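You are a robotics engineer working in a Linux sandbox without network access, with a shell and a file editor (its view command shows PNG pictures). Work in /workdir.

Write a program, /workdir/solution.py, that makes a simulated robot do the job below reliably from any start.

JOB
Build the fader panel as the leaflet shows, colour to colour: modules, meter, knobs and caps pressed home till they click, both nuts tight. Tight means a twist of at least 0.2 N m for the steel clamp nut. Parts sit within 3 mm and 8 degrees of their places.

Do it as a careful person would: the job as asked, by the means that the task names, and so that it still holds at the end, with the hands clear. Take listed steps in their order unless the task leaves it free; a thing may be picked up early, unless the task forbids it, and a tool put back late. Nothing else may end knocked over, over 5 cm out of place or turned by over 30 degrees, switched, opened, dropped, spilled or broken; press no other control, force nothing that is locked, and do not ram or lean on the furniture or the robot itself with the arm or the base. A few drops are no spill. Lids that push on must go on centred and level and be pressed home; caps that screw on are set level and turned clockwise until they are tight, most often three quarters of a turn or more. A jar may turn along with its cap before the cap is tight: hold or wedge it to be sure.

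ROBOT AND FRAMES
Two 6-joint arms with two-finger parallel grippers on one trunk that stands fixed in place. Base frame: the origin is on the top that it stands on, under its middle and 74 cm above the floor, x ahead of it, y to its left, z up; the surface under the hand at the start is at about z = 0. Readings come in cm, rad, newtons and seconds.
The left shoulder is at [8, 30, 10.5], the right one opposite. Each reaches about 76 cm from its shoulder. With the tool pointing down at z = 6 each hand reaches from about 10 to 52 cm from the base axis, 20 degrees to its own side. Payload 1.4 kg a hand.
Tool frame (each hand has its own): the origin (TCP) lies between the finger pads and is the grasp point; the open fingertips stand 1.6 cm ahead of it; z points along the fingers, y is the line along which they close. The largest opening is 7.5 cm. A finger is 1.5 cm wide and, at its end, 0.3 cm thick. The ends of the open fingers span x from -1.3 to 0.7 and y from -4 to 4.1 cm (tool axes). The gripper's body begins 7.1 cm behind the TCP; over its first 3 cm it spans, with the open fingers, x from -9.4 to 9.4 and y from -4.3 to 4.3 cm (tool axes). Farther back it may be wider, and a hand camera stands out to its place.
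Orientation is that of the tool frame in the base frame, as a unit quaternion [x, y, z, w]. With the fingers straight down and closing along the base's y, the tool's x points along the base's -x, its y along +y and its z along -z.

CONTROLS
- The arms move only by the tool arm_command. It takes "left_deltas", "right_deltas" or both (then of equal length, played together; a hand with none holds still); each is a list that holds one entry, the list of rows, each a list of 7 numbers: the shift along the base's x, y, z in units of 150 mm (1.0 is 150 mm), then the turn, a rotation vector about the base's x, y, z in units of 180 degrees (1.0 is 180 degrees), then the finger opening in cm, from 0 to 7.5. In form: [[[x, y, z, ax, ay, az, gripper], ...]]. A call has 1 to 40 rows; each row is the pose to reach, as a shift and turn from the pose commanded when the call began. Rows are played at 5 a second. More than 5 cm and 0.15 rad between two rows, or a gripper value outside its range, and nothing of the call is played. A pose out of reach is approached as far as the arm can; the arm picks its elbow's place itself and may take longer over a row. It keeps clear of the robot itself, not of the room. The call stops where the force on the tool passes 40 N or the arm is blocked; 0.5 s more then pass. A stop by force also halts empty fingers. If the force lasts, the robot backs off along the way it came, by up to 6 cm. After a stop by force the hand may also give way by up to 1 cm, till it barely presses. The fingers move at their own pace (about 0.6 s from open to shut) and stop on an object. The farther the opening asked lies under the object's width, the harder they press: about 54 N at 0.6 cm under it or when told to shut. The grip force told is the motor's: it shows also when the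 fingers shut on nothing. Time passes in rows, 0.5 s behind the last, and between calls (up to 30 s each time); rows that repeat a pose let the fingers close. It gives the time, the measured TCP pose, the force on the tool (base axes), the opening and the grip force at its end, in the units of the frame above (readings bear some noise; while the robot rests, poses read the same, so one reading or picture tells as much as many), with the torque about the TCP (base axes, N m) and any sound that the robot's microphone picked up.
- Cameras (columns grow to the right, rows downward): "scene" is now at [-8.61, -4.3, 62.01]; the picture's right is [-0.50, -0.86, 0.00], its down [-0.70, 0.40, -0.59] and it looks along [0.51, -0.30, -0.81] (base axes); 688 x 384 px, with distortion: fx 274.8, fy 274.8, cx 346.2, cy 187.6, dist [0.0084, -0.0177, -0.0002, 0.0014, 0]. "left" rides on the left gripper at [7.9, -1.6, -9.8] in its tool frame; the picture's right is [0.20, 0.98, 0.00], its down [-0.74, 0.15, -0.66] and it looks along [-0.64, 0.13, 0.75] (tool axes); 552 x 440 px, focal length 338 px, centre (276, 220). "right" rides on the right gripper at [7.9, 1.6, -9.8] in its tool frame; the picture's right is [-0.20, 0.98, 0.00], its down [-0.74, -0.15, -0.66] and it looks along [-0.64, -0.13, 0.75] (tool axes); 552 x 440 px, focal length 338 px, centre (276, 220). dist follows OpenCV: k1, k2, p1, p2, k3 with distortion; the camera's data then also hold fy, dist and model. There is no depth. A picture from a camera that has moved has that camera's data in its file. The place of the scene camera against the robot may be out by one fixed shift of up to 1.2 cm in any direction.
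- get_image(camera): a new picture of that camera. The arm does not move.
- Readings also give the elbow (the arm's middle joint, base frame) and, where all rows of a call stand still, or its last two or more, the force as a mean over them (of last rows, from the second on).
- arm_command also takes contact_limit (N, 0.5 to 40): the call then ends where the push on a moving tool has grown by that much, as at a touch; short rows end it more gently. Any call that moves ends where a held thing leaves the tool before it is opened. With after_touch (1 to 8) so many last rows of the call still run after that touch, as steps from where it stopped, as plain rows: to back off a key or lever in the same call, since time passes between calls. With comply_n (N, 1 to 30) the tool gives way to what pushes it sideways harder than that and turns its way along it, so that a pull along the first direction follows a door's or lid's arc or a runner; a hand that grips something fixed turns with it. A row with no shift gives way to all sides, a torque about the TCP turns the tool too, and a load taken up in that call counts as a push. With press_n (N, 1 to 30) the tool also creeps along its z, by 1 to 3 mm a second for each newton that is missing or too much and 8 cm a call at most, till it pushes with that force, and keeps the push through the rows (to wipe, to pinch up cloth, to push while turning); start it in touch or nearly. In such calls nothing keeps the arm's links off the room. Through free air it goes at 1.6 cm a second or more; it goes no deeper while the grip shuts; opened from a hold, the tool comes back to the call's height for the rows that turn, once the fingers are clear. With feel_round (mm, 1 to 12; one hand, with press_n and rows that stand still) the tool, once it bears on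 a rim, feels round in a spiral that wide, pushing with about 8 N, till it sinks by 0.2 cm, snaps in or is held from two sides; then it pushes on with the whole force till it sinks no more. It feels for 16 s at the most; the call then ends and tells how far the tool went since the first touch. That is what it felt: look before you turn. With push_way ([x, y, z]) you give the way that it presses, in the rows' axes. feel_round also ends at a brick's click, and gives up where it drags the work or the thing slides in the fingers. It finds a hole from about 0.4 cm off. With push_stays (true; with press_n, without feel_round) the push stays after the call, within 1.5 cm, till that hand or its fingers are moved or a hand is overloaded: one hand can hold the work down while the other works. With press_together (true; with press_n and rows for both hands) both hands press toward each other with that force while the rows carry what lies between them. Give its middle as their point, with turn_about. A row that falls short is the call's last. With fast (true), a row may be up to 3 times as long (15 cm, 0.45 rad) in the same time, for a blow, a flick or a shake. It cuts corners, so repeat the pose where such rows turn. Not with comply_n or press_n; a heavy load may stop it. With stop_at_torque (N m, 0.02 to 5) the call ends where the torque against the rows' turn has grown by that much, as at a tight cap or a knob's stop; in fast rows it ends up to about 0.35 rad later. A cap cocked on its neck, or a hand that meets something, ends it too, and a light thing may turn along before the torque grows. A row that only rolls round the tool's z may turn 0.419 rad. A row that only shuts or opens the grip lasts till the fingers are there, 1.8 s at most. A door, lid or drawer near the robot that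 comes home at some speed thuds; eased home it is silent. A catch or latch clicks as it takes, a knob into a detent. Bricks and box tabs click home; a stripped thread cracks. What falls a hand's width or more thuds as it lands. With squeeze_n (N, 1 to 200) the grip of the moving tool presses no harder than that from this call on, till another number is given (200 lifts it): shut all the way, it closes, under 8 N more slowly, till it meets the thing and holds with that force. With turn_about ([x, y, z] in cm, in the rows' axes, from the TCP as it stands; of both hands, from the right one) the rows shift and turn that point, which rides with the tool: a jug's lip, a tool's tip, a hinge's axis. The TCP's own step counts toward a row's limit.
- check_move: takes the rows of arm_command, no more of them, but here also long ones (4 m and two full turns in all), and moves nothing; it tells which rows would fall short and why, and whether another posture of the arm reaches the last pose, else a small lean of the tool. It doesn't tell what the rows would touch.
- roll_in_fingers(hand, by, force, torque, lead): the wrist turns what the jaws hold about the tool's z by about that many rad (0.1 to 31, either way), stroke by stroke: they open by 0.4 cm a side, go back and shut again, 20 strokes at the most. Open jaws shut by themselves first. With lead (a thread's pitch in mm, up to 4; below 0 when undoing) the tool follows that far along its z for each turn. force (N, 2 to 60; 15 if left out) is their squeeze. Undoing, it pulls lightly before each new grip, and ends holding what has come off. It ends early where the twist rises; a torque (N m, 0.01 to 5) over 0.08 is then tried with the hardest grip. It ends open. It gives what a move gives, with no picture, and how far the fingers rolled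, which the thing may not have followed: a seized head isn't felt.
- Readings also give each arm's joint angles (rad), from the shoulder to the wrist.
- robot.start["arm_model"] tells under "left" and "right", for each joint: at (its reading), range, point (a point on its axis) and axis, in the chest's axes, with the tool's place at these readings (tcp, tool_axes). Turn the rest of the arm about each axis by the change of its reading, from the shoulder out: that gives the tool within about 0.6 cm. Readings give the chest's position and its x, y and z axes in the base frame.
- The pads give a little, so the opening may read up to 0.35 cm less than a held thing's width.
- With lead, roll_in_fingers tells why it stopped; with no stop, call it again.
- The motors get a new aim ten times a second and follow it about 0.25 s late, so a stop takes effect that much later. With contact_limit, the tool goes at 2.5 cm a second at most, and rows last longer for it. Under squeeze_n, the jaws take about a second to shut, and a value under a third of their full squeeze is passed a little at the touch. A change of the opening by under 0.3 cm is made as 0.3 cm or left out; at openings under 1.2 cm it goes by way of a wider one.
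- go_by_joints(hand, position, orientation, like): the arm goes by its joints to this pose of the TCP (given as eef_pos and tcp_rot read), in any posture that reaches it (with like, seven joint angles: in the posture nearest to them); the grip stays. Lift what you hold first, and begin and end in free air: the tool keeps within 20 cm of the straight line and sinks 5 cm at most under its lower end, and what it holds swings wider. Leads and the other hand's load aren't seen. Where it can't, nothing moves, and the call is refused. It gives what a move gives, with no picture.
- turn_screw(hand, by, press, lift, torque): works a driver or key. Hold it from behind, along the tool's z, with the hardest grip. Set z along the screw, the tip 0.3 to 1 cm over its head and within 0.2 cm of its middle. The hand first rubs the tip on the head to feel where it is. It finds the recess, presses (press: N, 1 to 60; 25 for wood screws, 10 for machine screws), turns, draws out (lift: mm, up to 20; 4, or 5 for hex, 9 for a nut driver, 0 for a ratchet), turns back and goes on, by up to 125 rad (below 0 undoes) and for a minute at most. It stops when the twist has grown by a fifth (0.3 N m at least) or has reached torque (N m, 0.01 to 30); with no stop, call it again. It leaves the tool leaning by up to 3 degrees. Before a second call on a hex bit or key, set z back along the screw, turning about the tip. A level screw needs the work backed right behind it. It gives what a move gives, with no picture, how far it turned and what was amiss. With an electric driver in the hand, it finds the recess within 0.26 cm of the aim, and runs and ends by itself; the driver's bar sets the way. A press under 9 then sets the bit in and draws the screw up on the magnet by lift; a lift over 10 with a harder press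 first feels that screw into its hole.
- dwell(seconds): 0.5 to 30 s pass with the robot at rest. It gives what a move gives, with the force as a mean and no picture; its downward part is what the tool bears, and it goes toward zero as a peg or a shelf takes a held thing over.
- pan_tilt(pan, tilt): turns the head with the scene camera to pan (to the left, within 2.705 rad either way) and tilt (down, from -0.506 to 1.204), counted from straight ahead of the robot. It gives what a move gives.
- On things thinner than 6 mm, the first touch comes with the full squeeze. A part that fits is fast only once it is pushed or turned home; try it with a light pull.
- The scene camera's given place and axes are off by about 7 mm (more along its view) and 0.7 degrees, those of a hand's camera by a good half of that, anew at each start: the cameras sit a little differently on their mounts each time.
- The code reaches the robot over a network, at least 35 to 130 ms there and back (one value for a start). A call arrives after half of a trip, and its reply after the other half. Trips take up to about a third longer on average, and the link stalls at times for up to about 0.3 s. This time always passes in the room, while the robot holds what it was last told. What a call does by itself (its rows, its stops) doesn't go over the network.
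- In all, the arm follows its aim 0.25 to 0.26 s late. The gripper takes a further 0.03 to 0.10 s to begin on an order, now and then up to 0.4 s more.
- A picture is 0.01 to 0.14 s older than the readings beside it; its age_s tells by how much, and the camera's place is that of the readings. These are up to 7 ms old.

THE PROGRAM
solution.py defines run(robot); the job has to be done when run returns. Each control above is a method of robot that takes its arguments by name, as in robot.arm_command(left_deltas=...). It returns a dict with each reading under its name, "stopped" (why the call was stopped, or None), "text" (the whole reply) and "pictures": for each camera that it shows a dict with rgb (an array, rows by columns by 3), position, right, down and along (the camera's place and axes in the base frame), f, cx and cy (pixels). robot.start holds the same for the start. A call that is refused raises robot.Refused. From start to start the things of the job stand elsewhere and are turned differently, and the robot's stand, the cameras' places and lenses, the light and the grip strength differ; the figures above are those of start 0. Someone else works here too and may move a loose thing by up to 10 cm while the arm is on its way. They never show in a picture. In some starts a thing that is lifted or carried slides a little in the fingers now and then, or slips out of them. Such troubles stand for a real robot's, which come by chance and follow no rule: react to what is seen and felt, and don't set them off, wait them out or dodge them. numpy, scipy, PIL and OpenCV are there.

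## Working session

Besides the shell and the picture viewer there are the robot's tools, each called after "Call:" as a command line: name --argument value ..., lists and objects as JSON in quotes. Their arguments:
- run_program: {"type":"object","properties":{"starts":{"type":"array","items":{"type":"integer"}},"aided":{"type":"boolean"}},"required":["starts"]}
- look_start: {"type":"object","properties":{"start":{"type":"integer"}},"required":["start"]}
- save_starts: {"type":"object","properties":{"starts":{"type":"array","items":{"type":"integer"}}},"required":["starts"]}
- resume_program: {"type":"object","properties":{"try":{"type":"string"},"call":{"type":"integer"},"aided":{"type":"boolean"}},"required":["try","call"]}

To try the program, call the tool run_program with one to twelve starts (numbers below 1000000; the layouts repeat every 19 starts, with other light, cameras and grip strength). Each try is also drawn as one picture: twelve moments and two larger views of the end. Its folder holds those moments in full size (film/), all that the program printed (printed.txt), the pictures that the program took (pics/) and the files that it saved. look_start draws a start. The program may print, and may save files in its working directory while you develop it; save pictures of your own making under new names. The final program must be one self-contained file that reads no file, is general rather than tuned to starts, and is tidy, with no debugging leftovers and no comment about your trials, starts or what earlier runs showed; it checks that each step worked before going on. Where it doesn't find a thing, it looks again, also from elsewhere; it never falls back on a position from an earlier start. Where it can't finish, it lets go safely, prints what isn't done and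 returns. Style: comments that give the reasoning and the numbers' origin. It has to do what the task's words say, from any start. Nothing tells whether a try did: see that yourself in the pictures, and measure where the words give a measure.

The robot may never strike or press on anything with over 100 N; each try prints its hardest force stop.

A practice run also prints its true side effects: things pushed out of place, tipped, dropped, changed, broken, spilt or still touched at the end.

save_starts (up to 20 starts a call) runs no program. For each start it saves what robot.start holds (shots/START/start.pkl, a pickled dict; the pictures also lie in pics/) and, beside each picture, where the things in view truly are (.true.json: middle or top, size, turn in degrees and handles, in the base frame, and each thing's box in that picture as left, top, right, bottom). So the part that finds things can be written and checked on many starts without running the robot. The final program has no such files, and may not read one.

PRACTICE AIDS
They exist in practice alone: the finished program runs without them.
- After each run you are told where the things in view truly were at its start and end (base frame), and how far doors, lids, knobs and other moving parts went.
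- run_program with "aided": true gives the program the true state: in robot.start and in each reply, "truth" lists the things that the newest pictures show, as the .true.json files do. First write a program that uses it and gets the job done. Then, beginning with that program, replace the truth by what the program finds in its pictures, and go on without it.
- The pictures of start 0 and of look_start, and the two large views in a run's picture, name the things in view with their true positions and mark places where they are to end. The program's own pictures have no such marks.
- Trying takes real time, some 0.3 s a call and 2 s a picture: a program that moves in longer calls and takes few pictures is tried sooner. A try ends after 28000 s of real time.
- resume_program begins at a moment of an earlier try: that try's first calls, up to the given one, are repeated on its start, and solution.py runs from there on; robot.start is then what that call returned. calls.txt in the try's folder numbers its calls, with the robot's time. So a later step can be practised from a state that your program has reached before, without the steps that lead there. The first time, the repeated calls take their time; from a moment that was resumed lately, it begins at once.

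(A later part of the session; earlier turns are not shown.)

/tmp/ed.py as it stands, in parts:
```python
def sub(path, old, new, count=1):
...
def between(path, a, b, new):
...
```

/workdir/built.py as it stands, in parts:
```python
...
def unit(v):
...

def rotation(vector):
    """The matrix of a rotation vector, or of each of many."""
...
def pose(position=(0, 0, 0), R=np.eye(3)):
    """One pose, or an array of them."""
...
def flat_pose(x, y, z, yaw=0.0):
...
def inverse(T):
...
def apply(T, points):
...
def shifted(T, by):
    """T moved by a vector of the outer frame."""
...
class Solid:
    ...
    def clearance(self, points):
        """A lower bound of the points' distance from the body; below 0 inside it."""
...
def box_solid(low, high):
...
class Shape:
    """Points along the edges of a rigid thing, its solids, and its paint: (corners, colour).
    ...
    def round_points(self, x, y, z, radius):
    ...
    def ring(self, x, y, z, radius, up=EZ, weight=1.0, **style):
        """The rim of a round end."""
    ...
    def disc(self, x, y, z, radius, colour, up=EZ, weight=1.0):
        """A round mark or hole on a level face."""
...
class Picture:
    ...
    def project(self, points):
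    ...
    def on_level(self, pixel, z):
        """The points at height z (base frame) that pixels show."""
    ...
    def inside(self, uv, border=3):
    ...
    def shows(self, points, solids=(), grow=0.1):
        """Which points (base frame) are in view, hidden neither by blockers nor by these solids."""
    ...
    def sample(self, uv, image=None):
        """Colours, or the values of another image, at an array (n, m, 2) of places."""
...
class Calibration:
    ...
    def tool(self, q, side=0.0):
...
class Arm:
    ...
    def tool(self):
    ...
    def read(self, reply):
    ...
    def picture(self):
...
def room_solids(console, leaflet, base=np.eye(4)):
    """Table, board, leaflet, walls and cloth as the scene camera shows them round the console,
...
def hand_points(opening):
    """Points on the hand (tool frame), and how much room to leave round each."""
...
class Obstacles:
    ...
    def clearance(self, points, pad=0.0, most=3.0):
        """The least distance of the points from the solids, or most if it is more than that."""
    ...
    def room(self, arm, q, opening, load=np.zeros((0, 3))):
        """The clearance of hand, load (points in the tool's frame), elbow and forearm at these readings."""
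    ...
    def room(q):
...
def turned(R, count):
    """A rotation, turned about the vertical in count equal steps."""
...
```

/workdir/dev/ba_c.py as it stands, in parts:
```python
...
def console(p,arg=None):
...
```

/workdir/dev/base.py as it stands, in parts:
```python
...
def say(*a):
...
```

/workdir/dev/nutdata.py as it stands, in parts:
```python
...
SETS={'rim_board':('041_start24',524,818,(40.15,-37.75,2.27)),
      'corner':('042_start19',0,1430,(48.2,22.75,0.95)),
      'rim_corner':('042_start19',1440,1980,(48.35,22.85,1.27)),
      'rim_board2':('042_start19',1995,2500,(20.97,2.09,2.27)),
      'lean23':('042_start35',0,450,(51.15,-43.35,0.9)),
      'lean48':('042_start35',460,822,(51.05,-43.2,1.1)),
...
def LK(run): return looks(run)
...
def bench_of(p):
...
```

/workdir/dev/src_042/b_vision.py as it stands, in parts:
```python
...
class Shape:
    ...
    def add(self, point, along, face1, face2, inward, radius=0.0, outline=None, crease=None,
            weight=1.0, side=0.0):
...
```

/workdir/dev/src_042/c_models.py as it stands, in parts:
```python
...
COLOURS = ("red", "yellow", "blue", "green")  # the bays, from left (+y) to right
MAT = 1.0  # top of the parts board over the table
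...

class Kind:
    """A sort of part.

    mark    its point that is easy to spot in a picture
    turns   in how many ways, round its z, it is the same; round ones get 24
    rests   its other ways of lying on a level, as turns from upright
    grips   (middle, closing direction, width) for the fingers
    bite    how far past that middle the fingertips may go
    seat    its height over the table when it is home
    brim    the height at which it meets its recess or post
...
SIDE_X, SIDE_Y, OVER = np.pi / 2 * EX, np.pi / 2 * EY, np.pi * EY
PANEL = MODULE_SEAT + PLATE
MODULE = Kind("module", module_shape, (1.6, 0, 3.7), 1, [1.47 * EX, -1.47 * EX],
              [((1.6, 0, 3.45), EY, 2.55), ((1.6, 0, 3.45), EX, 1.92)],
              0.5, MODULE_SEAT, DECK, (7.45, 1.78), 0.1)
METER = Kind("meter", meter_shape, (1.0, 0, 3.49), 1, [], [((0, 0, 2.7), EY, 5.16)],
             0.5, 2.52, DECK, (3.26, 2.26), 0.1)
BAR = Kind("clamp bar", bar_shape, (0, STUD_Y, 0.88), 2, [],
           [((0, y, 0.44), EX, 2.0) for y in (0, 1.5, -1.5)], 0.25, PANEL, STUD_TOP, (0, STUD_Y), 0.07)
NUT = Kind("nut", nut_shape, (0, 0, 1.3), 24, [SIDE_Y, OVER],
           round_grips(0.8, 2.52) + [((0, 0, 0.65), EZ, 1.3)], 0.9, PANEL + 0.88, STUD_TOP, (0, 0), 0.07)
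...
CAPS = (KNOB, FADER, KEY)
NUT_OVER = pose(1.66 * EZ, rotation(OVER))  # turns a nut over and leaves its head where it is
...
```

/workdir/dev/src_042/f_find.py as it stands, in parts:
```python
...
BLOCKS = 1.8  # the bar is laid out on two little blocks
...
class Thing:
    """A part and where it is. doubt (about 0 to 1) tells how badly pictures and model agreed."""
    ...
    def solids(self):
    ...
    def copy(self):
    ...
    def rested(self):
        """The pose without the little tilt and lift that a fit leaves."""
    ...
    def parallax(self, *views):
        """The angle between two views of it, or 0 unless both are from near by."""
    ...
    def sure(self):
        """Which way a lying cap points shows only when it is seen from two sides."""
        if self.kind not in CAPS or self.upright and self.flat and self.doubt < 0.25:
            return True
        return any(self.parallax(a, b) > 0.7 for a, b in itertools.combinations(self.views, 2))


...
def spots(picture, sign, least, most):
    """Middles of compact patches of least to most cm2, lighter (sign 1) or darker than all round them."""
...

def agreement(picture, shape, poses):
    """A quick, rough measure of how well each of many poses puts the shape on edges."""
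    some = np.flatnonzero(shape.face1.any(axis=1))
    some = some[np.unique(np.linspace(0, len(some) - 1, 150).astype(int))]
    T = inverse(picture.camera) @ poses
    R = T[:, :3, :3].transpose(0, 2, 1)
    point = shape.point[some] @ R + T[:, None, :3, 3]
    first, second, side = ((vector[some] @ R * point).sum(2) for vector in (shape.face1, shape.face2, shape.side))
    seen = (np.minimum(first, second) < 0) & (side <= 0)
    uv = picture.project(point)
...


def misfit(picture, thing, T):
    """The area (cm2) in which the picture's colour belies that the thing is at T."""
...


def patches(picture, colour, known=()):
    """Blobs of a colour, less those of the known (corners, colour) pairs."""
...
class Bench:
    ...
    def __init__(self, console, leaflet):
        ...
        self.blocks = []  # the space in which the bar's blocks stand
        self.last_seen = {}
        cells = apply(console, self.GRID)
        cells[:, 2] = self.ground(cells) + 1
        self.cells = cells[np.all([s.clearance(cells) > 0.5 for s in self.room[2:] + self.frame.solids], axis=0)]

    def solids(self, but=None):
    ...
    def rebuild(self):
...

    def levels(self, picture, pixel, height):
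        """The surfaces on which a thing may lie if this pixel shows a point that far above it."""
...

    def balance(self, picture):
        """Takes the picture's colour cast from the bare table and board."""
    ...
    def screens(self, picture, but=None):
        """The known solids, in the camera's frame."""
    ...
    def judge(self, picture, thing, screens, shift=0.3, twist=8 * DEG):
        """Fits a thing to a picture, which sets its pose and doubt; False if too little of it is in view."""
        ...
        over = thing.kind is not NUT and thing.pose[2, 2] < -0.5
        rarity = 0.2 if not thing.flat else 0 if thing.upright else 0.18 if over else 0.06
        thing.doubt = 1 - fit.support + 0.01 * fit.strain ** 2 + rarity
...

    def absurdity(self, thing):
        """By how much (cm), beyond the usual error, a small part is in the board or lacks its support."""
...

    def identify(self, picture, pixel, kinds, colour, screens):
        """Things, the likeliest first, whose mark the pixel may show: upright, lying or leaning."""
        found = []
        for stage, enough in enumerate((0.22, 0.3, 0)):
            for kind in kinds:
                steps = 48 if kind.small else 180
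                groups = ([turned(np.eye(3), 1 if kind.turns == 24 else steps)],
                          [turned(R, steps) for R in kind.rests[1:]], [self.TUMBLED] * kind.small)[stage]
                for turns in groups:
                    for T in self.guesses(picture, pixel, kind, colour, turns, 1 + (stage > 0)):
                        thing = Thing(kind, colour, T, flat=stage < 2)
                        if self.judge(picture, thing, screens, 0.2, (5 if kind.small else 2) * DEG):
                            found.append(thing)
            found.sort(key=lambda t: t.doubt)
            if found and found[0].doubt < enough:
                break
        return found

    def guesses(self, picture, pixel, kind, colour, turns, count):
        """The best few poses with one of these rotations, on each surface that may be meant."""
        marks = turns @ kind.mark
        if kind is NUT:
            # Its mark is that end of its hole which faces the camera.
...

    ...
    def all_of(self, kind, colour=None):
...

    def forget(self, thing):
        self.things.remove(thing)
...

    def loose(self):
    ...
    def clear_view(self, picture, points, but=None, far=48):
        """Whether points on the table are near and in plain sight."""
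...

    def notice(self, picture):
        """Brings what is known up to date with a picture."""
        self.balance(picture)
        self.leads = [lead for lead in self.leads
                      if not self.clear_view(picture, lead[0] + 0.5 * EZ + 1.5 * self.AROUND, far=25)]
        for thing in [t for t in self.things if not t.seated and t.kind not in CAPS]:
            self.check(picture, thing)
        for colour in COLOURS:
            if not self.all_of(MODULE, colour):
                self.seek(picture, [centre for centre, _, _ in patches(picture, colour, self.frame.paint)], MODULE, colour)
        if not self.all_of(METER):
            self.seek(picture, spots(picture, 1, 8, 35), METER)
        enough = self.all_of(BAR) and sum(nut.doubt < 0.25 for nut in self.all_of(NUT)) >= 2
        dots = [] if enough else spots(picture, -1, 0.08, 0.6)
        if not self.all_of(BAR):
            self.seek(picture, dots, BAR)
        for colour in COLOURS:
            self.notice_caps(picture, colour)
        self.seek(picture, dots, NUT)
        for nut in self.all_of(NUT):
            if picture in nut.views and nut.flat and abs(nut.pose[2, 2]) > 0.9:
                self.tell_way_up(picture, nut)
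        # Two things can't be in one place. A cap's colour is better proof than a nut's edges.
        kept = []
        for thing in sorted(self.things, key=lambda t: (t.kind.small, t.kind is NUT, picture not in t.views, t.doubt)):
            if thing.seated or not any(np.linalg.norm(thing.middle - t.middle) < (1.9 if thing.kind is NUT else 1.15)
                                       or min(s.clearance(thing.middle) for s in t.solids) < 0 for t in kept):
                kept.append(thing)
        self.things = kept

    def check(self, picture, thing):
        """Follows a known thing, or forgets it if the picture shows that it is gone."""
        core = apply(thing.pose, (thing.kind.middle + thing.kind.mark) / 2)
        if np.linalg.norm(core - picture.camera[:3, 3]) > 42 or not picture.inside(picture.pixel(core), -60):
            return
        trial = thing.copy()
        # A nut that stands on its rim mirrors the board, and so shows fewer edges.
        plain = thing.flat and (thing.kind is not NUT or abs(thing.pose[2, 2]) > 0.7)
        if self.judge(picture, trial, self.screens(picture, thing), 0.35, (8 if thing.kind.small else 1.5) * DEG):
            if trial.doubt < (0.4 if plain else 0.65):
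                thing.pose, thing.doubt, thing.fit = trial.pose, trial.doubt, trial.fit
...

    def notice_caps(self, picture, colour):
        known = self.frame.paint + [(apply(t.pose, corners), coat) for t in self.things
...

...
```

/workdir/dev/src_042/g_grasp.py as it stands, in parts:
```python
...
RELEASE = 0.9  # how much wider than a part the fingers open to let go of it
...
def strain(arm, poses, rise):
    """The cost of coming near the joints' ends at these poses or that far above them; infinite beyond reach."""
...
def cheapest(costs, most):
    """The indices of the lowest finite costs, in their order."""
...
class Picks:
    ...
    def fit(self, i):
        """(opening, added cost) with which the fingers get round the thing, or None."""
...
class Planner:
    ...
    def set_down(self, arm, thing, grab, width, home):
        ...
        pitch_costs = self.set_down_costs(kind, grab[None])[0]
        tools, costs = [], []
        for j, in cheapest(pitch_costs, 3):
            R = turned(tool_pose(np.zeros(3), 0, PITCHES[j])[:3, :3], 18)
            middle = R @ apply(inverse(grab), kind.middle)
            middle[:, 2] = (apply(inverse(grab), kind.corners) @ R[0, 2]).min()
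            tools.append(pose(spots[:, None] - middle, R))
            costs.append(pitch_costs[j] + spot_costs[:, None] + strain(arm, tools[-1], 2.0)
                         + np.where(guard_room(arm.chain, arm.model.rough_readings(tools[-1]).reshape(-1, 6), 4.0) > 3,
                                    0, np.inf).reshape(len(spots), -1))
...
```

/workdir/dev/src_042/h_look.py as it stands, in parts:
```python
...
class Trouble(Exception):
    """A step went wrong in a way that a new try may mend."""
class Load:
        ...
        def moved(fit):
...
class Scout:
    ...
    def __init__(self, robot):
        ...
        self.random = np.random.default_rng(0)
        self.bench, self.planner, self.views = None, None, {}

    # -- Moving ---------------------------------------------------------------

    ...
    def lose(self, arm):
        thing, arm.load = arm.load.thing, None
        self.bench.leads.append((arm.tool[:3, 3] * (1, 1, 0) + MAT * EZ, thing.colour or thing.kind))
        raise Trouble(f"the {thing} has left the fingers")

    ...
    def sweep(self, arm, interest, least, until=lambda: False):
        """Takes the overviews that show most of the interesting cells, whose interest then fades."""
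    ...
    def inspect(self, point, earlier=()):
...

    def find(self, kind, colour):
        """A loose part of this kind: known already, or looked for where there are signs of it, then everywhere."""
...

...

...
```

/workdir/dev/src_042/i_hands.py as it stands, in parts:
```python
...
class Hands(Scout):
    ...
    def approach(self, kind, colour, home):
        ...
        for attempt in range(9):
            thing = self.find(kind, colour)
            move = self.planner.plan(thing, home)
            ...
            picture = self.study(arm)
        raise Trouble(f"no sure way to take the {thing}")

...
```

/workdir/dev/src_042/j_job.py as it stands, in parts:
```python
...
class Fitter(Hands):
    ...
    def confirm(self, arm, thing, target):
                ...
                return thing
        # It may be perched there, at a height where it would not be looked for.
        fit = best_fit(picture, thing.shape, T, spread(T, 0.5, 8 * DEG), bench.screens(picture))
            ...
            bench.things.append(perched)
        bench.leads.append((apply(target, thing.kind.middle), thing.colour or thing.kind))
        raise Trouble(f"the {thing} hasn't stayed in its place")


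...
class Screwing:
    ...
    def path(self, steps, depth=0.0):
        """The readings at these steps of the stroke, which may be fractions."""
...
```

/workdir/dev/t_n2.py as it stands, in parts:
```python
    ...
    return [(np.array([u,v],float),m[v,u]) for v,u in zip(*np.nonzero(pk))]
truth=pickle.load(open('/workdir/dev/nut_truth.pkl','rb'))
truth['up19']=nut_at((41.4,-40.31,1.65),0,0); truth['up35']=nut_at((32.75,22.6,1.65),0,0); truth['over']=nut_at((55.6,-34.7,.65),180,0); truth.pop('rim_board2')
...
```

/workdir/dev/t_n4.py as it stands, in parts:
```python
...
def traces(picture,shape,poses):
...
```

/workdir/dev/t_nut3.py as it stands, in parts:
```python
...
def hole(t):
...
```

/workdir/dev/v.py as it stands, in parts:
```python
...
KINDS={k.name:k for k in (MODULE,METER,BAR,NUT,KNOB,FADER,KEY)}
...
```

View /workdir/view/a.png

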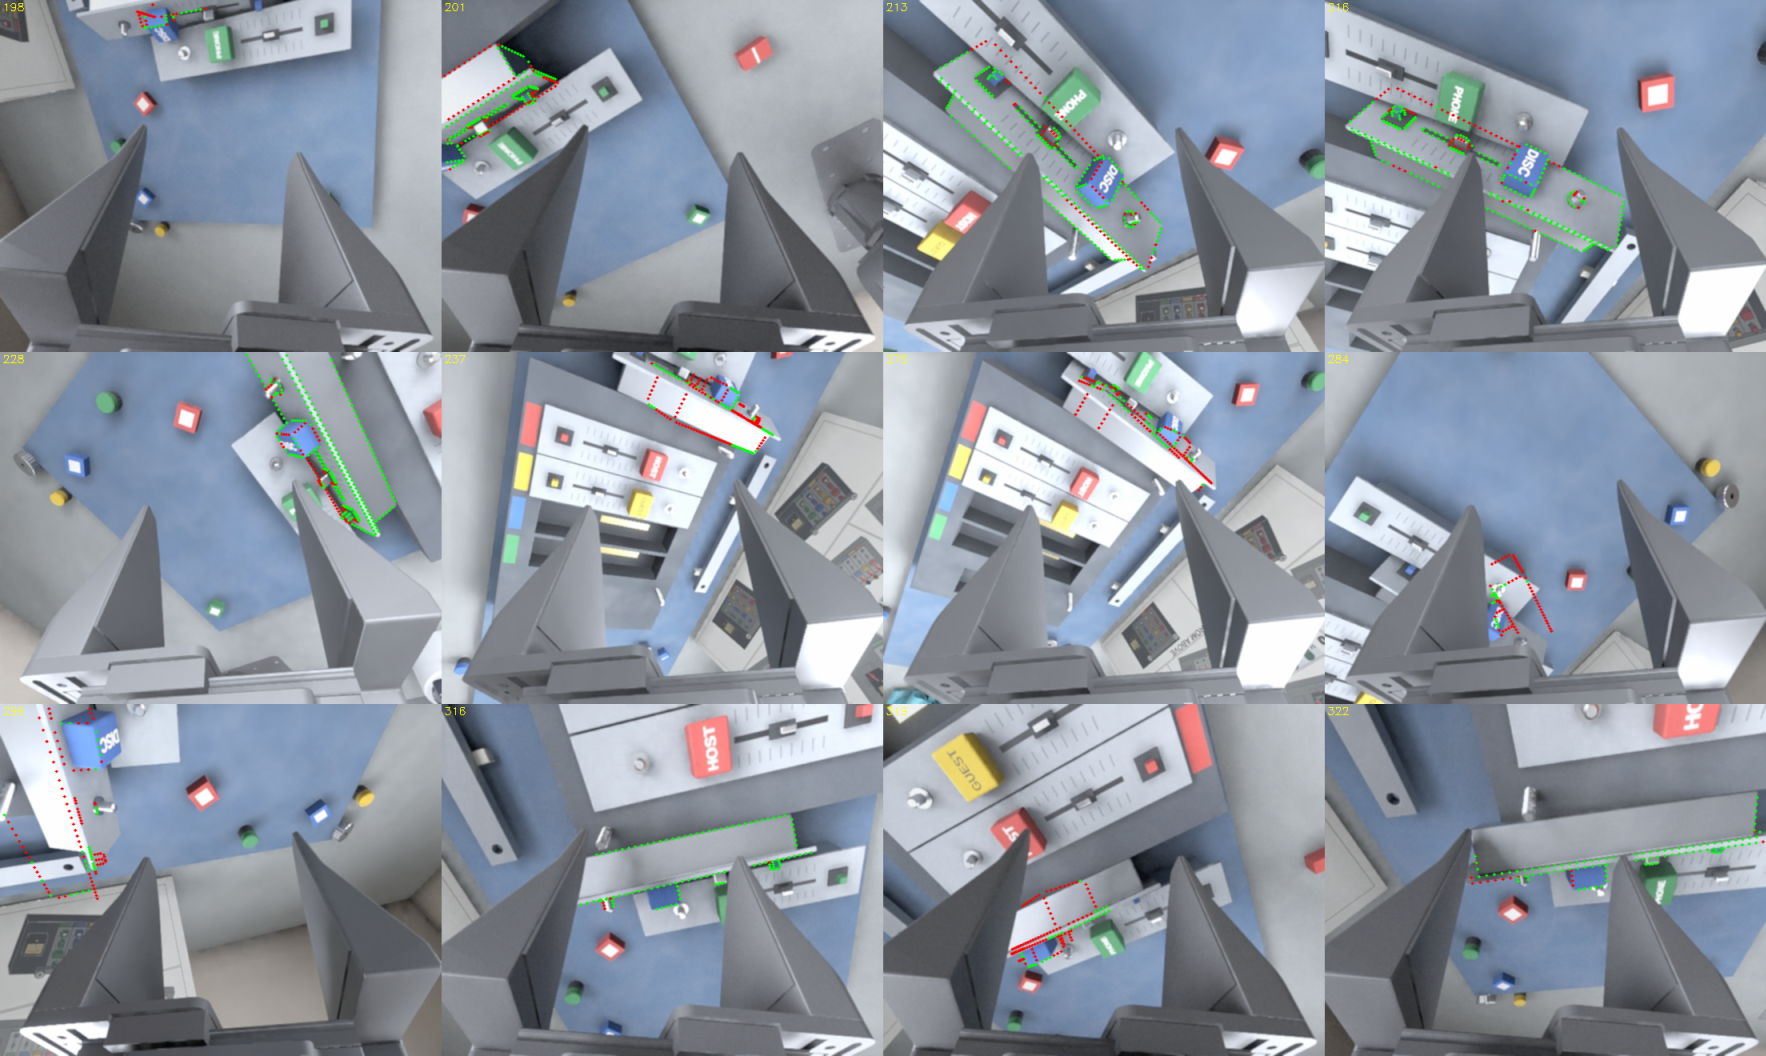

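```bash
cd /workdir; cat dev/ed.py; cat > /tmp/e.py <<'EOF'
import sys; sys.path.insert(0,'/workdir/dev')
from ed import *
C='/workdir/src/c_models.py'; F='/workdir/src/f_find.py'; G='/workdir/src/g_grasp.py'; H='/workdir/src/h_look.py'; I='/workdir/src/i_hands.py'; J='/workdir/src/j_job.py'
sub(C,'''class Kind:
    """A sort of part.''','''def nut_outline():
    """What shows of a nut however it lies and whatever it mirrors: the knurls' stripes, its rims and its hole."""
    s = Shape(0.3)
    for z in (0.65, 1.0):
        point, along, out = s.round_points(0, 0, z, 1.26)
        s.add(point, EZ, out, out, along, weight=1.5)
    s.ring(0, 0, 1.27, 1.25, weight=1.5)
    s.ring(0, 0, 0.38, 1.25, -EZ, weight=1.5)
    s.ring(0, 0, 0, 0.74, -EZ, weight=0.8, side=-EZ)
    s.disc(0, 0, 1.3, 0.318, None)
    s.disc(0, 0, 0, 0.318, None, up=-EZ)
    return s


class Kind:
    """A sort of part.''')

sub(F,'''        if self.kind not in CAPS or self.upright and self.flat and self.doubt < 0.25:''','''        if not self.kind.small or self.upright and self.flat and self.doubt < 0.25:''')
sub(F,'"""Which way a lying cap points shows only','"""Which way a small part lies or leans shows only')
between(F,'def agreement(picture','def misfit(','''def traces(picture, shape, poses):
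    """For each of many poses: where the shape's edges appear, their direction as edge_field has it, their weight."""
    some = np.flatnonzero(shape.face1.any(axis=1))
    some = some[np.unique(np.linspace(0, len(some) - 1, 150).astype(int))]
    T = inverse(picture.camera) @ poses
    R = T[:, :3, :3].transpose(0, 2, 1)
    point = shape.point[some] @ R + T[:, None, :3, 3]
    first, second, side = ((v[some] @ R * unit(point)).sum(2) for v in (shape.face1, shape.face2, shape.side))
    seen = np.clip(np.minimum(first, second) / -0.4, 0, 1) * (side <= 0)
    uv = picture.project(point)
    u, v = np.moveaxis(unit(picture.project(point + 0.01 * shape.along[some] @ R) - uv), 2, 0)
    return uv, np.dstack([v * v - u * u, -2 * u * v]), seen * picture.inside(uv) * shape.weight[some]


def agreement(picture, shape, poses, field=None, toll=0.2):
    """A quick, rough measure of how well each pose puts the shape on edges. Each point in view costs toll."""
    uv, direction, weight = traces(picture, shape, poses)
    found = picture.sample(uv, picture.edge_field if field is None else field)
    return (weight * ((found * direction).sum(2) - toll)).sum(1)


def tumbled(picture, pixel, kind, colour):
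    """The pose of a big part that has come to lie anyhow, its mark at a pixel: a random search that narrows down."""
    random, count = np.random.default_rng(0), 5000
    R = Rotation.from_euler("ZYX", random.uniform(-1, 1, (count, 3)) * (np.pi, 0.45, 1.7)).as_matrix()
    marks = picture.on_level(pixel, R[:, 2] @ kind.mark - (R[:, 2] @ kind.corners.T).min(axis=1)
                             + random.uniform(0, PANEL + 0.2, count))
    levers = np.linalg.norm(np.cross((kind.corners - kind.mark)[:, None], np.eye(3)), axis=2).max(axis=0)
    sight = marks.mean(axis=0) - picture.camera[:3, 3]
    scale = np.linalg.norm(sight) / picture.focal[0]
    for blur in np.geomspace(8, 0.6, 9):
        poses = pose(marks - R @ kind.mark, R)
        field = cv2.GaussianBlur(picture.edge_field, (0, 0), blur) * np.sqrt(1 + blur / 2)
        astray = np.maximum(np.linalg.norm(picture.pixel(marks) - pixel, axis=1) * scale - 0.7, 0)
        score = agreement(picture, kind.shapes[colour], poses, field, 0.1) - 10 * astray
        best = np.repeat(np.argsort(-score)[:int(10 + 5 * blur)], 20)
        # Each change moves the edges by about as much as they are blurred.
        change = random.normal(size=(len(best), 7)) * blur * scale
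        change[::20] = 0
        R = R[best] @ rotation(change[:, :3] / levers)
        marks = marks[best] + 0.5 * change[:, 3:6] + change[:, 6:] * sight / levers.max()
    return poses[best[0]]


# A nut's axis in 500 directions, which are about 9 degrees apart, and the height of its middle with each.
LEANS = Rotation.from_euler("ZY", np.c_[2.4 * np.arange(500), np.arccos(np.linspace(1, -1, 500))]).as_matrix()
LEAN_HEIGHTS = LEANS[:, 2] @ NUT.middle - (LEANS[:, 2] @ NUT.corners.T).min(axis=1)
NUT_OUTLINE = nut_outline()


def lean_scores(picture, middles, reach):
    """For each of the LEANS: how well a nut can agree within reach of its given middle, and where that then is."""
    uv, direction, weight = traces(picture, NUT_OUTLINE, pose(middles - LEANS @ NUT.middle, LEANS))
    direction, shifts = direction * weight[..., None], np.zeros((len(LEANS), 2))
    scale = np.linalg.norm(middles[0] - picture.camera[:3, 3]) / picture.focal[0]
    for step, n in ((0.13, int(reach / 0.13)), (0.045, 1)):
        grid = np.array([g for g in itertools.product(range(-n, n + 1), repeat=2) if np.hypot(*g) < n + 0.5])
        grid = grid * step / scale
        scores = np.array([np.einsum("ijk,ijk->i", picture.sample(uv + (shifts + g)[:, None], picture.edge_field),
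                                     direction) for g in grid])
        shifts += grid[scores.argmax(axis=0)]
    return scores.max(axis=0) - 0.1 * weight.sum(1), picture.on_level(picture.pixel(middles) + shifts, middles[:, 2])


def clutter(picture, solids):
    """Middles of the patches outside these solids in which edges run in all directions, as round a small thing."""
    free, back = np.ones(picture.rgb.shape[:2], np.uint8), inverse(picture.camera)
    for solid in picture.blockers + [solid.moved(back) for solid in solids]:
        if solid.corners[:, 2].max() > 2:
            cv2.fillConvexPoly(free, cv2.convexHull(picture.project(solid.corners).astype(np.int32)), 0)
    field = picture.edge_field * cv2.erode(free, np.ones((11, 11)))[..., None]
    size = picture.focal[0] / picture.camera[2, 3]
    busy = (cv2.GaussianBlur(np.linalg.norm(field, axis=2), (0, 0), size)
            - np.linalg.norm(cv2.GaussianBlur(field, (0, 0), size), axis=2))
    # Nuts give 0.2 to 0.45, the bare board under 0.1.
    rows, columns = np.nonzero((busy == cv2.dilate(busy, np.ones((int(4 * size),) * 2))) & (busy > 0.18))
    return np.c_[columns, rows][np.argsort(busy[rows, columns])].astype(float)


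''')
sub(F,'''        self.last_seen = {}
''','''        self.last_seen = {}
        self.missed = None  # (kind, colour, home) of the part that is being searched for
''')
sub(F,'''    def levels(self, picture''','''    def holds(self, point):
        """Whether a point is on this bench, within 10 cm of where parts are laid out."""
        x, y, _ = apply(inverse(self.console), point)
        return -38 < x < 25 and abs(y) < 58

    def levels(self, picture''')
sub(F,'''        rarity = 0.2 if not thing.flat else''','''        rarity = 0.2 * thing.kind.small if not thing.flat else''')
between(F,'    def identify(self','    def guesses(','''    def identify(self, picture, pixel, kinds, colour, screens):
        """Things, the likeliest first, whose mark the pixel may show: upright, lying or leaning."""
        found = []
        for stage, enough in enumerate((0.22, 0.3, 0)):
            for kind in kinds:
                steps = 48 if kind.small else 180
                groups = ([turned(np.eye(3), 1 if kind.turns == 24 else steps)],
                          [rotation(OVER)[None]] if kind is NUT else [turned(R, steps) for R in kind.rests[1:]],
                          [self.TUMBLED] * (kind in CAPS))[stage]
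                poses = [T for turns in groups for T in self.guesses(picture, pixel, kind, colour, turns, 1 + (stage > 0))]
                if stage == 2 and not kind.small and self.misses(kind, colour):
                    poses = [tumbled(picture, pixel, kind, colour)]
                for T in poses:
                    thing = Thing(kind, colour, T, flat=stage < 2)
                    if self.judge(picture, thing, screens, 0.2, (5 if kind.small else 2) * DEG):
                        found.append(thing)
            found.sort(key=lambda t: t.doubt)
            if found and found[0].doubt < enough:
                break
        return found

''')
sub(F,'''    def forget(self, thing):''','''    def misses(self, kind, colour):
        return self.missed is not None and self.missed[:2] == (kind, colour)

    def forget(self, thing):''')
between(F,'    def notice(self, picture):','    def notice_caps(','''    def notice(self, picture):
        """Brings what is known up to date with a picture."""
        self.balance(picture)
        self.leads = [lead for lead in self.leads
                      if not self.clear_view(picture, lead[0] + 0.5 * EZ + 1.5 * self.AROUND, far=25)]
        for thing in [t for t in self.loose() if t.kind not in CAPS]:
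            self.check(picture, thing)
        if self.missed:
            self.seek_at_home(picture, *self.missed)
        for colour in COLOURS:
            if not self.all_of(MODULE, colour):
                labels = [centre for centre, _, _ in patches(picture, colour, self.frame.paint)]
                self.seek(picture, labels, MODULE, colour)
        if not self.all_of(METER):
            self.seek(picture, spots(picture, 1, 8, 35), METER)
        enough = self.all_of(BAR) and sum(nut.doubt < 0.25 for nut in self.all_of(NUT)) >= 2
        dots = [] if enough and not self.missed else spots(picture, -1, 0.08, 0.6)
        if not self.all_of(BAR):
            self.seek(picture, dots, BAR)
        for colour in COLOURS:
            self.notice_caps(picture, colour)
        self.seek(picture, dots, NUT)
        if self.misses(NUT, None):
            # Seen edge-on, a nut has no mark.
            points = [picture.on_level(pixel, 1.5) for pixel in clutter(picture, self.solids() + self.blocks)]
            self.leads = [(point, NUT) for point in points if self.clear_view(picture, point[None])] + self.leads
        # Two things can't be in one place. A cap's colour is better proof than a nut's edges.
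        kept = [thing for thing in self.things if thing.seated]
        for thing in sorted(self.loose(), key=lambda t: (t.kind.small, t.kind is NUT, picture not in t.views, t.doubt)):
            apart = 1.9 if thing.kind is NUT else 1.15
            if self.holds(thing.middle) and not any(np.linalg.norm(thing.middle - t.middle) < apart or
                                                    min(s.clearance(thing.middle) for s in t.solids) < 0 for t in kept):
                kept.append(thing)
        self.things, self.leads = kept, [lead for lead in self.leads if self.holds(lead[0])]

    def check(self, picture, thing):
        """Follows a known thing, or forgets it if the picture shows that it is gone."""
        core = apply(thing.pose, (thing.kind.middle + thing.kind.mark) / 2)
        distance = np.linalg.norm(core - picture.camera[:3, 3])
        if distance > 42 or not picture.inside(picture.pixel(core), -60):
            return
        trial = thing.copy()
        if not self.judge(picture, trial, self.screens(picture, thing), 0.35, (8 if thing.kind.small else 1.5) * DEG):
            return
        trial.views = [picture]
        if thing.kind is NUT and not self.plain_nut(picture, trial, thing):
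            if distance > 30 or not picture.shows(thing.middle + 0.9 * self.AROUND).all():
                return
            trial = self.weigh_nut(picture, picture.pixel(thing.middle), thing)
        if trial and trial.doubt < (0.4 if trial.flat else 0.55):
            thing.__dict__.update(trial.__dict__)
        elif ((thing.kind.small or trial.doubt > thing.kind.limit + 0.1)
              and self.clear_view(picture, core[None] + EZ, thing)):
            self.forget(thing)

    def seek(self, picture, pixels, kind, colour=None):
        """Adds the things of a kind whose mark is at one of the pixels."""
        for pixel in pixels:
            point = picture.on_level(pixel, kind.mark[2])
            distance = np.linalg.norm(point - picture.camera[:3, 3])
            # A part that is missed may have fallen on top of others.
            if not (self.clear_view(picture, point[None] + 0.3 * EZ) or self.misses(kind, colour)
                    and distance < 40 and picture.shows(point[None] + 0.3 * EZ, self.room[1:])[0]):
                continue
            if kind is NUT and any(np.linalg.norm(picture.pixel(nut.middle) - pixel) * distance < 1.3 * picture.focal[0]
                                   for nut in self.all_of(NUT) if nut.seated or picture in nut.views):
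                continue
            thing = next(iter(self.identify(picture, pixel, [kind], colour, self.screens(picture))), None)
            if kind is NUT and not (thing and self.plain_nut(picture, thing)) and distance < 28:
                thing = self.weigh_nut(picture, pixel)
            if not thing or thing.doubt > kind.limit + 0.1:
                continue
            if thing.doubt > (kind.limit - 0.07 if distance < 28 else 0.3):
                self.leads += [(thing.middle, colour or kind)] * int(distance > 25)
                continue
            thing.views = [picture]
            self.things.append(thing)
            if kind is BAR and thing.level == BLOCKS and not self.blocks:
                self.blocks = [box_solid((-1.3, -11, -BLOCKS), (1.3, 11, -0.1)).moved(thing.rested())]
            if kind is not NUT:
                # Its markings may have been taken for small parts before.
                self.things = [t for t in self.things if t.seated or not t.kind.small or not t.views
                               or t.views[0].shows(t.middle[None], thing.solids)[0]]
                return

    def seek_at_home(self, picture, kind, colour, home):
        """A part that left the fingers over its place may stand there, at any height up to the brim."""
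        found = []
        if np.linalg.norm(home[:3, 3] - picture.camera[:3, 3]) < 28:
            for level, way_up in itertools.product(np.arange(kind.seat, kind.brim + 0.3, 0.3),
                                                   [np.eye(4)] + [NUT_OVER] * (kind is NUT)):
                thing = Thing(kind, colour, home @ way_up, flat=False)
                thing.level, thing.views = level, [picture]
                thing.pose = shifted(thing.pose, (level - apply(thing.pose, kind.corners)[:, 2].min()) * EZ)
                if self.judge(picture, thing, self.screens(picture), 0.1, 2 * DEG) and thing.doubt < kind.limit:
                    found.append(thing)
        self.things += sorted(found, key=lambda t: t.doubt)[:1]

    def plain_nut(self, picture, nut, old=None):
        """Whether a nut that was fitted to the picture clearly lies on one of its ends. It also settles which:
        upside down, the outline fits nearly as well, but the hole is out of place."""
        def merit(thing):
            in_hole = np.linalg.norm(thing.shape.point[thing.fit.edges.index, :2], axis=1) < 0.35
            return thing.fit.support + 0.5 * thing.fit.found[in_hole].sum() / max(in_hole.sum(), 1)

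        if not nut.flat or abs(nut.pose[2, 2]) < 0.9:
            return False
        other = nut.copy()
        other.pose = nut.pose @ NUT_OVER
        if self.judge(picture, other, self.screens(picture, old)) and merit(other) > merit(nut) + 0.05:
            nut.pose, nut.doubt, nut.fit = other.pose, other.doubt, other.fit
        return nut.doubt < 0.25

    def weigh_nut(self, picture, pixel, old=None):
        """A nut that lies or leans in any way, by this picture and the earlier ones of it; None if there is none.

        The pixel shows its hole or, if it is known, about its middle.
        """
        views = [view for view in old.views if view is not picture and old.parallax(view, picture)] if old else []
        views = sorted(views, key=lambda view: -old.parallax(view, picture))[:3]
        facing = np.sign(LEANS[:, :, 2] @ (picture.camera[:3, 3] - picture.on_level(pixel, 0)))
        marks = LEANS[:, :, 2] * facing[:, None] * (0 if old else NUT.middle[2])
        found = []
        for level in set(self.levels(picture, pixel, 1.0) + ([old.level] if old else [])):
            middles = picture.on_level(pixel, level + LEAN_HEIGHTS + marks[:, 2]) - marks
            here, middles = lean_scores(picture, middles, 0.9 if old else 0.3)
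            score = np.mean([here] + [lean_scores(view, middles, 0.4)[0] for view in views], axis=0)
            # Edge-on, its two ends look alike, so what was known of its axis counts too.
            score += 0.5 * (LEANS[:, :, 2] @ old.pose[:3, 2] > 0.7) if old else 0
            for i in [0, len(LEANS) - 1, *np.argsort(-score)[:25]]:
                flat = not 0.09 < abs(LEANS[i, 2, 2]) < 0.99
                nut = Thing(NUT, None, pose(middles[i] - LEANS[i] @ NUT.middle, LEANS[i]), flat)
                nut.level, nut.doubt, nut.views = level, 0.35, [picture] + views
                found.append((score[i] + 0.7 * flat - 4 * (self.absurdity(nut) if level <= MAT else 0.1), here[i], nut))
        merit, here, nut = max(found, key=lambda f: f[0], default=(0, 0, None))
        # Other things score up to 9, a nut 10 to 15 when an end is in view and 5 to 8 edge-on.
        return nut if (here > 4.5 and merit > 7 if old else merit > 9.2) else None

''')

sub(G,'''            middle[:, 2] = (apply(inverse(grab), kind.corners) @ R[0, 2]).min()
            tools.append(pose(spots[:, None] - middle, R))
            costs.append(pitch_costs[j] + spot_costs[:, None] + strain(arm, tools[-1], 2.0)
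''','''            # If the fingertips stick out below the part, it has to drop the rest of the way.
            underside = (apply(inverse(grab), kind.corners) @ R[0, 2]).min()
            drop = np.clip(underside - (hand @ R[0, 2] - pad).min() + 0.1, 0, 0.8)
            middle[:, 2] = underside - drop
            tools.append(pose(spots[:, None] - middle, R))
            costs.append(pitch_costs[j] + 5 * drop + spot_costs[:, None] + strain(arm, tools[-1], 2.0)
''')
sub(G,'''        tools, costs = [], []
        for j, in cheapest(pitch_costs, 3):''','''        tools, costs, (hand, pad) = [], [], hand_points(round(width + RELEASE, 1))
        for j, in cheapest(pitch_costs, 3):''')

between(H,'    def find(self, kind, colour):','\0','''    def find(self, kind, colour, home):
        """A loose part of this kind. One that couldn't be taken is only chosen again if there is no other."""
        bench = self.bench

        def known():
            return [thing for thing in bench.all_of(kind, colour) if not thing.seated
                    and all(np.linalg.norm(thing.middle - point) > 2 for point in self.shunned)]

        bench.missed, tried = (kind, colour, home), []
        for round_ in range(3):
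            if not known():
                self.follow_signs(kind, colour, known, tried)
            if not known():
                self.comb(None if round_ else bench.last_seen.get((kind, colour)), known)
                self.shunned = self.shunned if known() else []
        self.follow_signs(kind, colour, known, tried)
        bench.missed = None
        if not known():
            raise Trouble(f"the {colour + ' ' if colour else ''}{kind.name} is nowhere to be seen")
        return known()[0]

    def follow_signs(self, kind, colour, until, tried):
        """Looks closely, from up to three sides, at the places where there are signs of a part."""
        bench = self.bench
        for _ in range(12):
            # A cap of that colour may have been taken for another kind.
            signs = [(t.middle, t.views) for t in bench.loose() if t.kind in CAPS and t.colour == colour
                     and kind in CAPS and (not t.sure or t.doubt > 0.3 or len(bench.all_of(t.kind, colour)) > 1)]
            signs = [(point, []) for point, what in bench.leads[::-1] if what in (kind, colour or kind)
                     and all(np.linalg.norm((point - t.middle)[:2]) > 2 for t in bench.loose())] + signs
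            signs = [(point, views, [seen for place, seen in tried if np.linalg.norm(point - place) < 3])
                     for point, views in signs]
            point, views, earlier = min(signs, key=lambda sign: len(sign[2]), default=(None, [], []))
            if until() or point is None or len(earlier) >= 3:
                return
            say(' inspect', point)  # DEV
            try:
                tried.append((point, self.inspect(point, views + [seen for seen in earlier if seen])))
            except Trouble:
                tried += [(point, None)] * 2

    def comb(self, last, until):
        """Looks all over the bench, or round the place where a part was last seen."""
        cells = self.bench.cells
        # Who moves a thing leaves it within 10 cm.
        interest = np.ones(len(cells)) if last is None else 3.0 * (np.linalg.norm((cells - last)[:, :2], axis=1) < 14)
        say(' sweep', last)  # DEV
        middle = np.average(cells, axis=0, weights=interest + 1e-9)
        for arm in sorted(self.arms, key=lambda a: np.linalg.norm(middle - a.chain.foot)):
            self.sweep(arm, interest, 4, until)
''') if False else None
s=open(H).read(); i=s.index('    def find(self, kind, colour):')
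src=open('/tmp/e.py').read(); new=src[src.index("'''    def find(self, kind, colour, home):")+3:src.index("''') if False else None")]
open(H,'w').write(s[:i]+new)
sub(H,'''        self.bench, self.planner, self.views = None, None, {}
''','''        self.bench, self.planner, self.views = None, None, {}
        self.shunned = []  # places of parts for which no way was found
''')
sub(H,'''        self.bench.leads.append((arm.tool[:3, 3] * (1, 1, 0) + MAT * EZ, thing.colour or thing.kind))
''','''        below = arm.tool[:3, 3] * (1, 1, 0) + MAT * EZ
        if min(solid.clearance(below + EZ) for solid in self.bench.frame.solids) < 2:
            below[2] = PANEL
        self.bench.last_seen[thing.kind, thing.colour] = below
        self.bench.leads.append((below, thing.colour or thing.kind))
''')
sub(I,"thing = self.find(kind, colour)","thing = self.find(kind, colour, home)")
sub(I,'''        raise Trouble(f"no sure way to take the {thing}")''','''        self.shunned.append(thing.middle)
        raise Trouble(f"no sure way to take the {thing}")''')
between(J,'        # It may be perched there','        bench.leads.append((apply(target','')
EOF
python /tmp/e.py; sed -n '/def confirm/,/stayed in its place/p' src/j_job.py; tail -60 src/h_look.py | head -8; python -c "
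import sys; sys.path[:0]=['src','dev']
import j_job"
```

```text
def sub(path, old, new, count=1):
    t=open(path).read()
    assert t.count(old)>=1, ('missing', old[:60])
    assert count!=1 or t.count(old)==1, ('several', old[:60])
    open(path,'w').write(t.replace(old,new))
def between(path, a, b, new):
    t=open(path).read()
    assert t.count(a)==1, ('a', t.count(a), a[:60])
    i=t.index(a); j=t.index(b,i+len(a)) if b else len(t)
    open(path,'w').write(t[:i]+new+t[j:])
    def confirm(self, arm, thing, target):
        """Checks that a part has stayed in its place after the fingers have left."""
            options += [(cost, arm, q, sight) for cost, q, sight in zip(costs, readings, sights)]
        screens = Obstacles(self.bench.room[1:] + [s for s in self.bench.solids() if s.clearance(point) > 0.7])
        obstacles = {arm: self.obstacles(arm) for arm in self.arms}
        for _, arm, q, sight in sorted(options, key=lambda option: option[0])[:200]:
            line = point + 0.5 * EZ - np.linspace(0.05, 0.8, 25)[:, None] * sight
            if screens.clearance(line) > 0.3 and obstacles[arm].room(arm, q, OPEN) > 0.5:
                self.travel(arm, q, OPEN)
                return arm
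```

```bash
cd /workdir; cat > /tmp/e.py <<'EOF'
import sys; sys.path.insert(0,'/workdir/dev')
from ed import *
F='/workdir/src/f_find.py'; H='/workdir/src/h_look.py'
sub(F,'''                nut.level, nut.doubt, nut.views = level, 0.35, [picture] + views
                found.append((score[i] + 0.7 * flat - 4 * (self.absurdity(nut) if level <= MAT else 0.1), here[i], nut))
''','''                nut.level, nut.views = level, [picture] + views
                merit = score[i] + 0.7 * flat - 4 * (self.absurdity(nut) if level <= MAT else 0.1)
                nut.doubt = max(0.26, 0.5 - merit / 60)
                found.append((merit, here[i], nut))
''')
between(H,'''        bench = self.bench
        for _ in range(12):
            # A cap of that''','''            say(' inspect', point)''','''        bench, last = self.bench, self.bench.last_seen.get((kind, colour))

        def earlier(point):
            return [picture for place, picture in tried if np.linalg.norm(point - place) < 3]

        for _ in range(12):
            # A cap of that colour may have been taken for another kind.
            signs = [(t.middle, t.views) for t in bench.loose() if t.kind in CAPS and t.colour == colour
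                     and kind in CAPS and (not t.sure or t.doubt > 0.3 or len(bench.all_of(t.kind, colour)) > 1)]
            signs = [(point, []) for point, what in bench.leads[::-1] if what in (kind, colour or kind)
                     and all(np.linalg.norm((point - t.middle)[:2]) > 2 for t in bench.loose())] + signs
            signs = [sign for sign in signs if len(earlier(sign[0])) < 3]
            if until() or not signs:
                return
            point, views = min(signs, key=lambda sign: len(earlier(sign[0])) + (
                0 if last is None else min(1.5, np.linalg.norm(sign[0] - last) / 10)))
''')
sub(H,"views + [seen for seen in earlier if seen])))","views + [picture for picture in earlier(point) if picture])))")
EOF
python /tmp/e.py; cat > dev/t_replay.py <<'EOF'
"""t_replay.py RUN a b [kind colour] : replays notice() on logged pictures"""
from nutdata import *
import time
run,a,b=sys.argv[1],int(sys.argv[2]),int(sys.argv[3]); kind=KINDS[sys.argv[4]] if len(sys.argv)>4 else NUT; colour=sys.argv[5] if len(sys.argv)>5 else None
L=LK(run); B=None; last=None
for n in sorted(L):
    l=L[n]
    if not a<=n<=b or l['load']: continue
    p=picture(run,n,l); p.l=l
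    if B is None:
        B=bench_of(p); B.things=[t for t in B.things if t.seated or not (t.kind is kind and t.colour==colour)]; B.rebuild()
        B.room=room_solids(B.console,(-25.3,19.3))
    have=[t for t in B.all_of(kind,colour) if not t.seated]
    x,y=next((s[2:] for st in STEPS for s in st[::-1] if s[0] is kind and s[1]==colour))
    B.missed=None if have or a==0 else (kind,colour,B.console@flat_pose(x,y,kind.seat))
    t0=time.time(); B.notice(p)
    txt=' | '.join('%s tilt %3.0f yaw %4.0f d%.2f %s v%d%s'%(t.middle.round(1),np.degrees(np.arccos(np.clip(t.pose[2,2],-1,1))),np.degrees(np.arctan2(t.pose[1,2],t.pose[0,2])),t.doubt,'sure' if t.sure else '?',len(t.views),'*%d'%np.linalg.norm(t.middle-p.camera[:3,3]) if p in t.views[:1] else '') for t in B.all_of(kind,colour) if not t.seated)
    if txt!=last: print(n,'%.1fs'%(time.time()-t0),txt,'leads',len(B.leads))
    last=txt
print('leads',[(p.round().astype(int).tolist()[:2]) for p,w in B.leads if w in (kind,colour or kind)])
EOF
python - <<'EOF'
import sys; sys.path[:0]=['/workdir/dev','/workdir/src']
from t_n2 import *
for k,T in truth.items(): print(k,SETS[k][:3],apply(T,NUT.middle).round(1),round(np.degrees(np.arccos(T[2,2]))),round(np.degrees(np.arctan2(T[1,2],T[0,2]))))
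EOF
(echo 19a; python dev/t_replay.py 042_start19 0 190;echo 19b;  python dev/t_replay.py 042_start19 1180 1430; echo 19c; python dev/t_replay.py 042_start19 1440 1700) > /tmp/o1 2>&1 &
(echo 35a; python dev/t_replay.py 042_start35 0 450; echo 35b; python dev/t_replay.py 042_start35 460 822; echo 19d; python dev/t_replay.py 042_start19 1995 2200) > /tmp/o2 2>&1; wait; cat /tmp/o1 /tmp/o2 | cut -c1-200
```

```text
rim_board ('041_start24', 524, 818) [ 40.1 -37.8   2.3] 90 -80
corner ('042_start19', 0, 1430) [48.2 22.6  0.9] 20 92
rim_corner ('042_start19', 1440, 1980) [48.3 22.9  1.4] 88 5
lean23 ('042_start35', 0, 450) [ 51.2 -43.3   1. ] 22 0
lean48 ('042_start35', 460, 822) [ 51.  -43.1   1.2] 51 -1
over ('040_start24', 455, 505) [ 55.6 -34.7   0.6] 180 0
up19 ('042_start19', 0, 1031) [ 41.4 -40.3   1.6] 0 0
up35 ('042_start35', 0, 346) [32.8 22.6  1.6] 0 0
19a
11 1.5s  leads 2
80 0.9s [ 41.4 -40.4   1.6] tilt   0 yaw  -62 d0.29 ? v1*43 leads 17
83 0.1s [ 41.4 -40.4   1.6] tilt   0 yaw  -62 d0.29 ? v1 leads 17
105 2.4s [ 41.5 -40.3   1.7] tilt   5 yaw  138 d0.32 ? v1*26 leads 17
141 0.5s [ 41.5 -40.3   1.7] tilt   5 yaw  138 d0.32 ? v1 leads 18
leads [[25, -42], [48, 23], [40, -39], [38, -55], [41, -41], [36, -16], [44, -12], [47, 22]]
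19b
1185 1.9s  leads 0
1267 1.4s [48.1 22.7  0.9] tilt  23 yaw   93 d0.32 ? v1*21 leads 23
1270 0.4s [48.1 22.7  0.9] tilt  23 yaw   93 d0.32 ? v1 leads 22
1330 0.9s [48.2 22.6  0.9] tilt  23 yaw   93 d0.29 ? v2*21 leads 23
1333 1.1s [48.2 22.5  0.9] tilt  23 yaw   93 d0.30 sure v3*16 leads 22
1338 0.3s [48.2 22.5  0.9] tilt  23 yaw   93 d0.30 sure v3 leads 22
1347 0.7s [48.1 22.6  0.9] tilt  23 yaw   93 d0.31 sure v4*25 leads 21
1350 0.8s [48.1 22.6  0.9] tilt  23 yaw   93 d0.31 sure v4 leads 21
1356 1.5s [48.1 22.6  0.9] tilt  23 yaw   93 d0.30 sure v4*21 leads 22
1362 0.2s [48.1 22.6  0.9] tilt  23 yaw   93 d0.30 sure v4 leads 22
1413 1.0s [48.3 22.7  0.9] tilt  23 yaw   93 d0.31 ? v1*28 leads 24
1416 0.1s [48.3 22.7  0.9] tilt  23 yaw   93 d0.31 ? v1 leads 24
1425 0.9s [48.2 22.6  0.9] tilt  23 yaw   93 d0.31 ? v1*21 leads 23
1428 1.0s [48.2 22.5  0.9] tilt  23 yaw   93 d0.31 sure v2*15 leads 23
leads [[48, -11], [43, -11], [5, 25], [46, -23], [47, -57], [41, -58], [38, -55], [14, -56], [14, -44], [14, -56], [18, -58], [43, -23], [48, -23], [38, -55], [47, -23], [9, -41], [51, -39], [47, -11]
19c
1442 0.3s  leads 1
1507 1.1s [48.5 22.9  1.3] tilt  86 yaw   -0 d0.28 ? v1*26 leads 12
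1510 0.3s [48.5 22.9  1.3] tilt  86 yaw   -0 d0.28 ? v1 leads 12
1516 0.5s [48.3 22.8  1.3] tilt  91 yaw    8 d0.37 ? v1*29 leads 12
1519 0.1s [48.3 22.8  1.3] tilt  91 yaw    8 d0.37 ? v1 leads 12
1579 0.6s [48.4 23.   1.3] tilt  91 yaw    8 d0.34 ? v1*27 leads 12
1582 0.2s [48.4 23.   1.3] tilt  91 yaw    8 d0.34 ? v1 leads 12
1591 0.9s [48.4 22.7  1.3] tilt  91 yaw    8 d0.37 ? v2*21 leads 9
1595 1.1s [48.4 22.7  1.3] tilt  91 yaw    8 d0.37 ? v2 leads 9
1601 0.7s [48.3 23.   1.3] tilt  91 yaw    8 d0.37 ? v2*27 leads 9
1604 0.7s [48.3 23.   1.3] tilt  91 yaw    8 d0.36 ? v3*20 leads 9
1610 0.7s [48.3 23.   1.3] tilt  91 yaw    8 d0.36 ? v3 leads 9
leads [[48, 23], [-4, -7], [6, 22], [51, -39], [41, -58], [48, -57], [44, 23], [43, 23], [43, 23]]
35a
10 2.3s  leads 1
29 1.3s [33.  22.8  1.6] tilt   0 yaw   15 d0.26 ? v1*33 leads 7
32 2.0s [33.  22.8  1.6] tilt   0 yaw   15 d0.26 ? v1 leads 7
35 1.9s [32.8 22.8  1.6] tilt   0 yaw -152 d0.09 sure v1*32 leads 9
38 1.0s [32.8 22.8  1.6] tilt   0 yaw -152 d0.09 sure v1 leads 9
41 1.6s [32.8 22.7  1.6] tilt   0 yaw   42 d0.14 sure v1*22 leads 9
48 1.5s [32.8 22.7  1.6] tilt   0 yaw   42 d0.14 sure v1 leads 9
173 0.6s [33.  22.3  1.6] tilt   0 yaw   78 d0.18 sure v1*24 leads 16
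199 13.3s [33.  22.3  1.6] tilt   0 yaw   78 d0.18 sure v1 leads 23
345 1.2s [32.7 22.6  1.7] tilt   0 yaw    0 d0.29 sure v2*17 leads 33
374 1.4s [32.7 22.6  1.7] tilt   0 yaw    0 d0.29 sure v2 leads 34
445 1.1s [32.7 22.6  1.7] tilt   0 yaw    0 d0.29 sure v2 | [ 51.2 -43.3   0.9] tilt  19 yaw  -12 d0.29 ? v1*20 leads 41
449 0.9s [32.7 22.6  1.7] tilt   0 yaw    0 d0.29 sure v2 | [ 51.3 -43.3   0.9] tilt  19 yaw  -12 d0.29 ? v2*15 leads 41
leads [[46, 2]]
35b
461 0.3s  leads 1
817 0.3s [ 51.  -43.2   1.2] tilt  50 yaw   -2 d0.26 ? v1*17 leads 70
821 0.7s [ 51.  -43.1   1.2] tilt  50 yaw   -2 d0.29 ? v2*14 leads 70
leads [[49, -21], [49, -8], [6, -23], [49, -20], [49, -8], [19, 25], [50, 24], [19, -54], [49, -54], [2, 6], [49, -55], [48, -21], [48, -54], [19, 25], [8, -26], [44, -53], [48, -54], [7, 37], [44, -2
19d
1996 0.3s  leads 1
leads [[44, -41], [47, -11], [48, -23], [44, -23], [48, -24], [38, -56], [41, -58], [47, -11], [48, -12], [48, -11], [41, -58], [43, -11], [48, -11], [15, -56], [18, -58], [51, -39], [47, -12], [48, -
```

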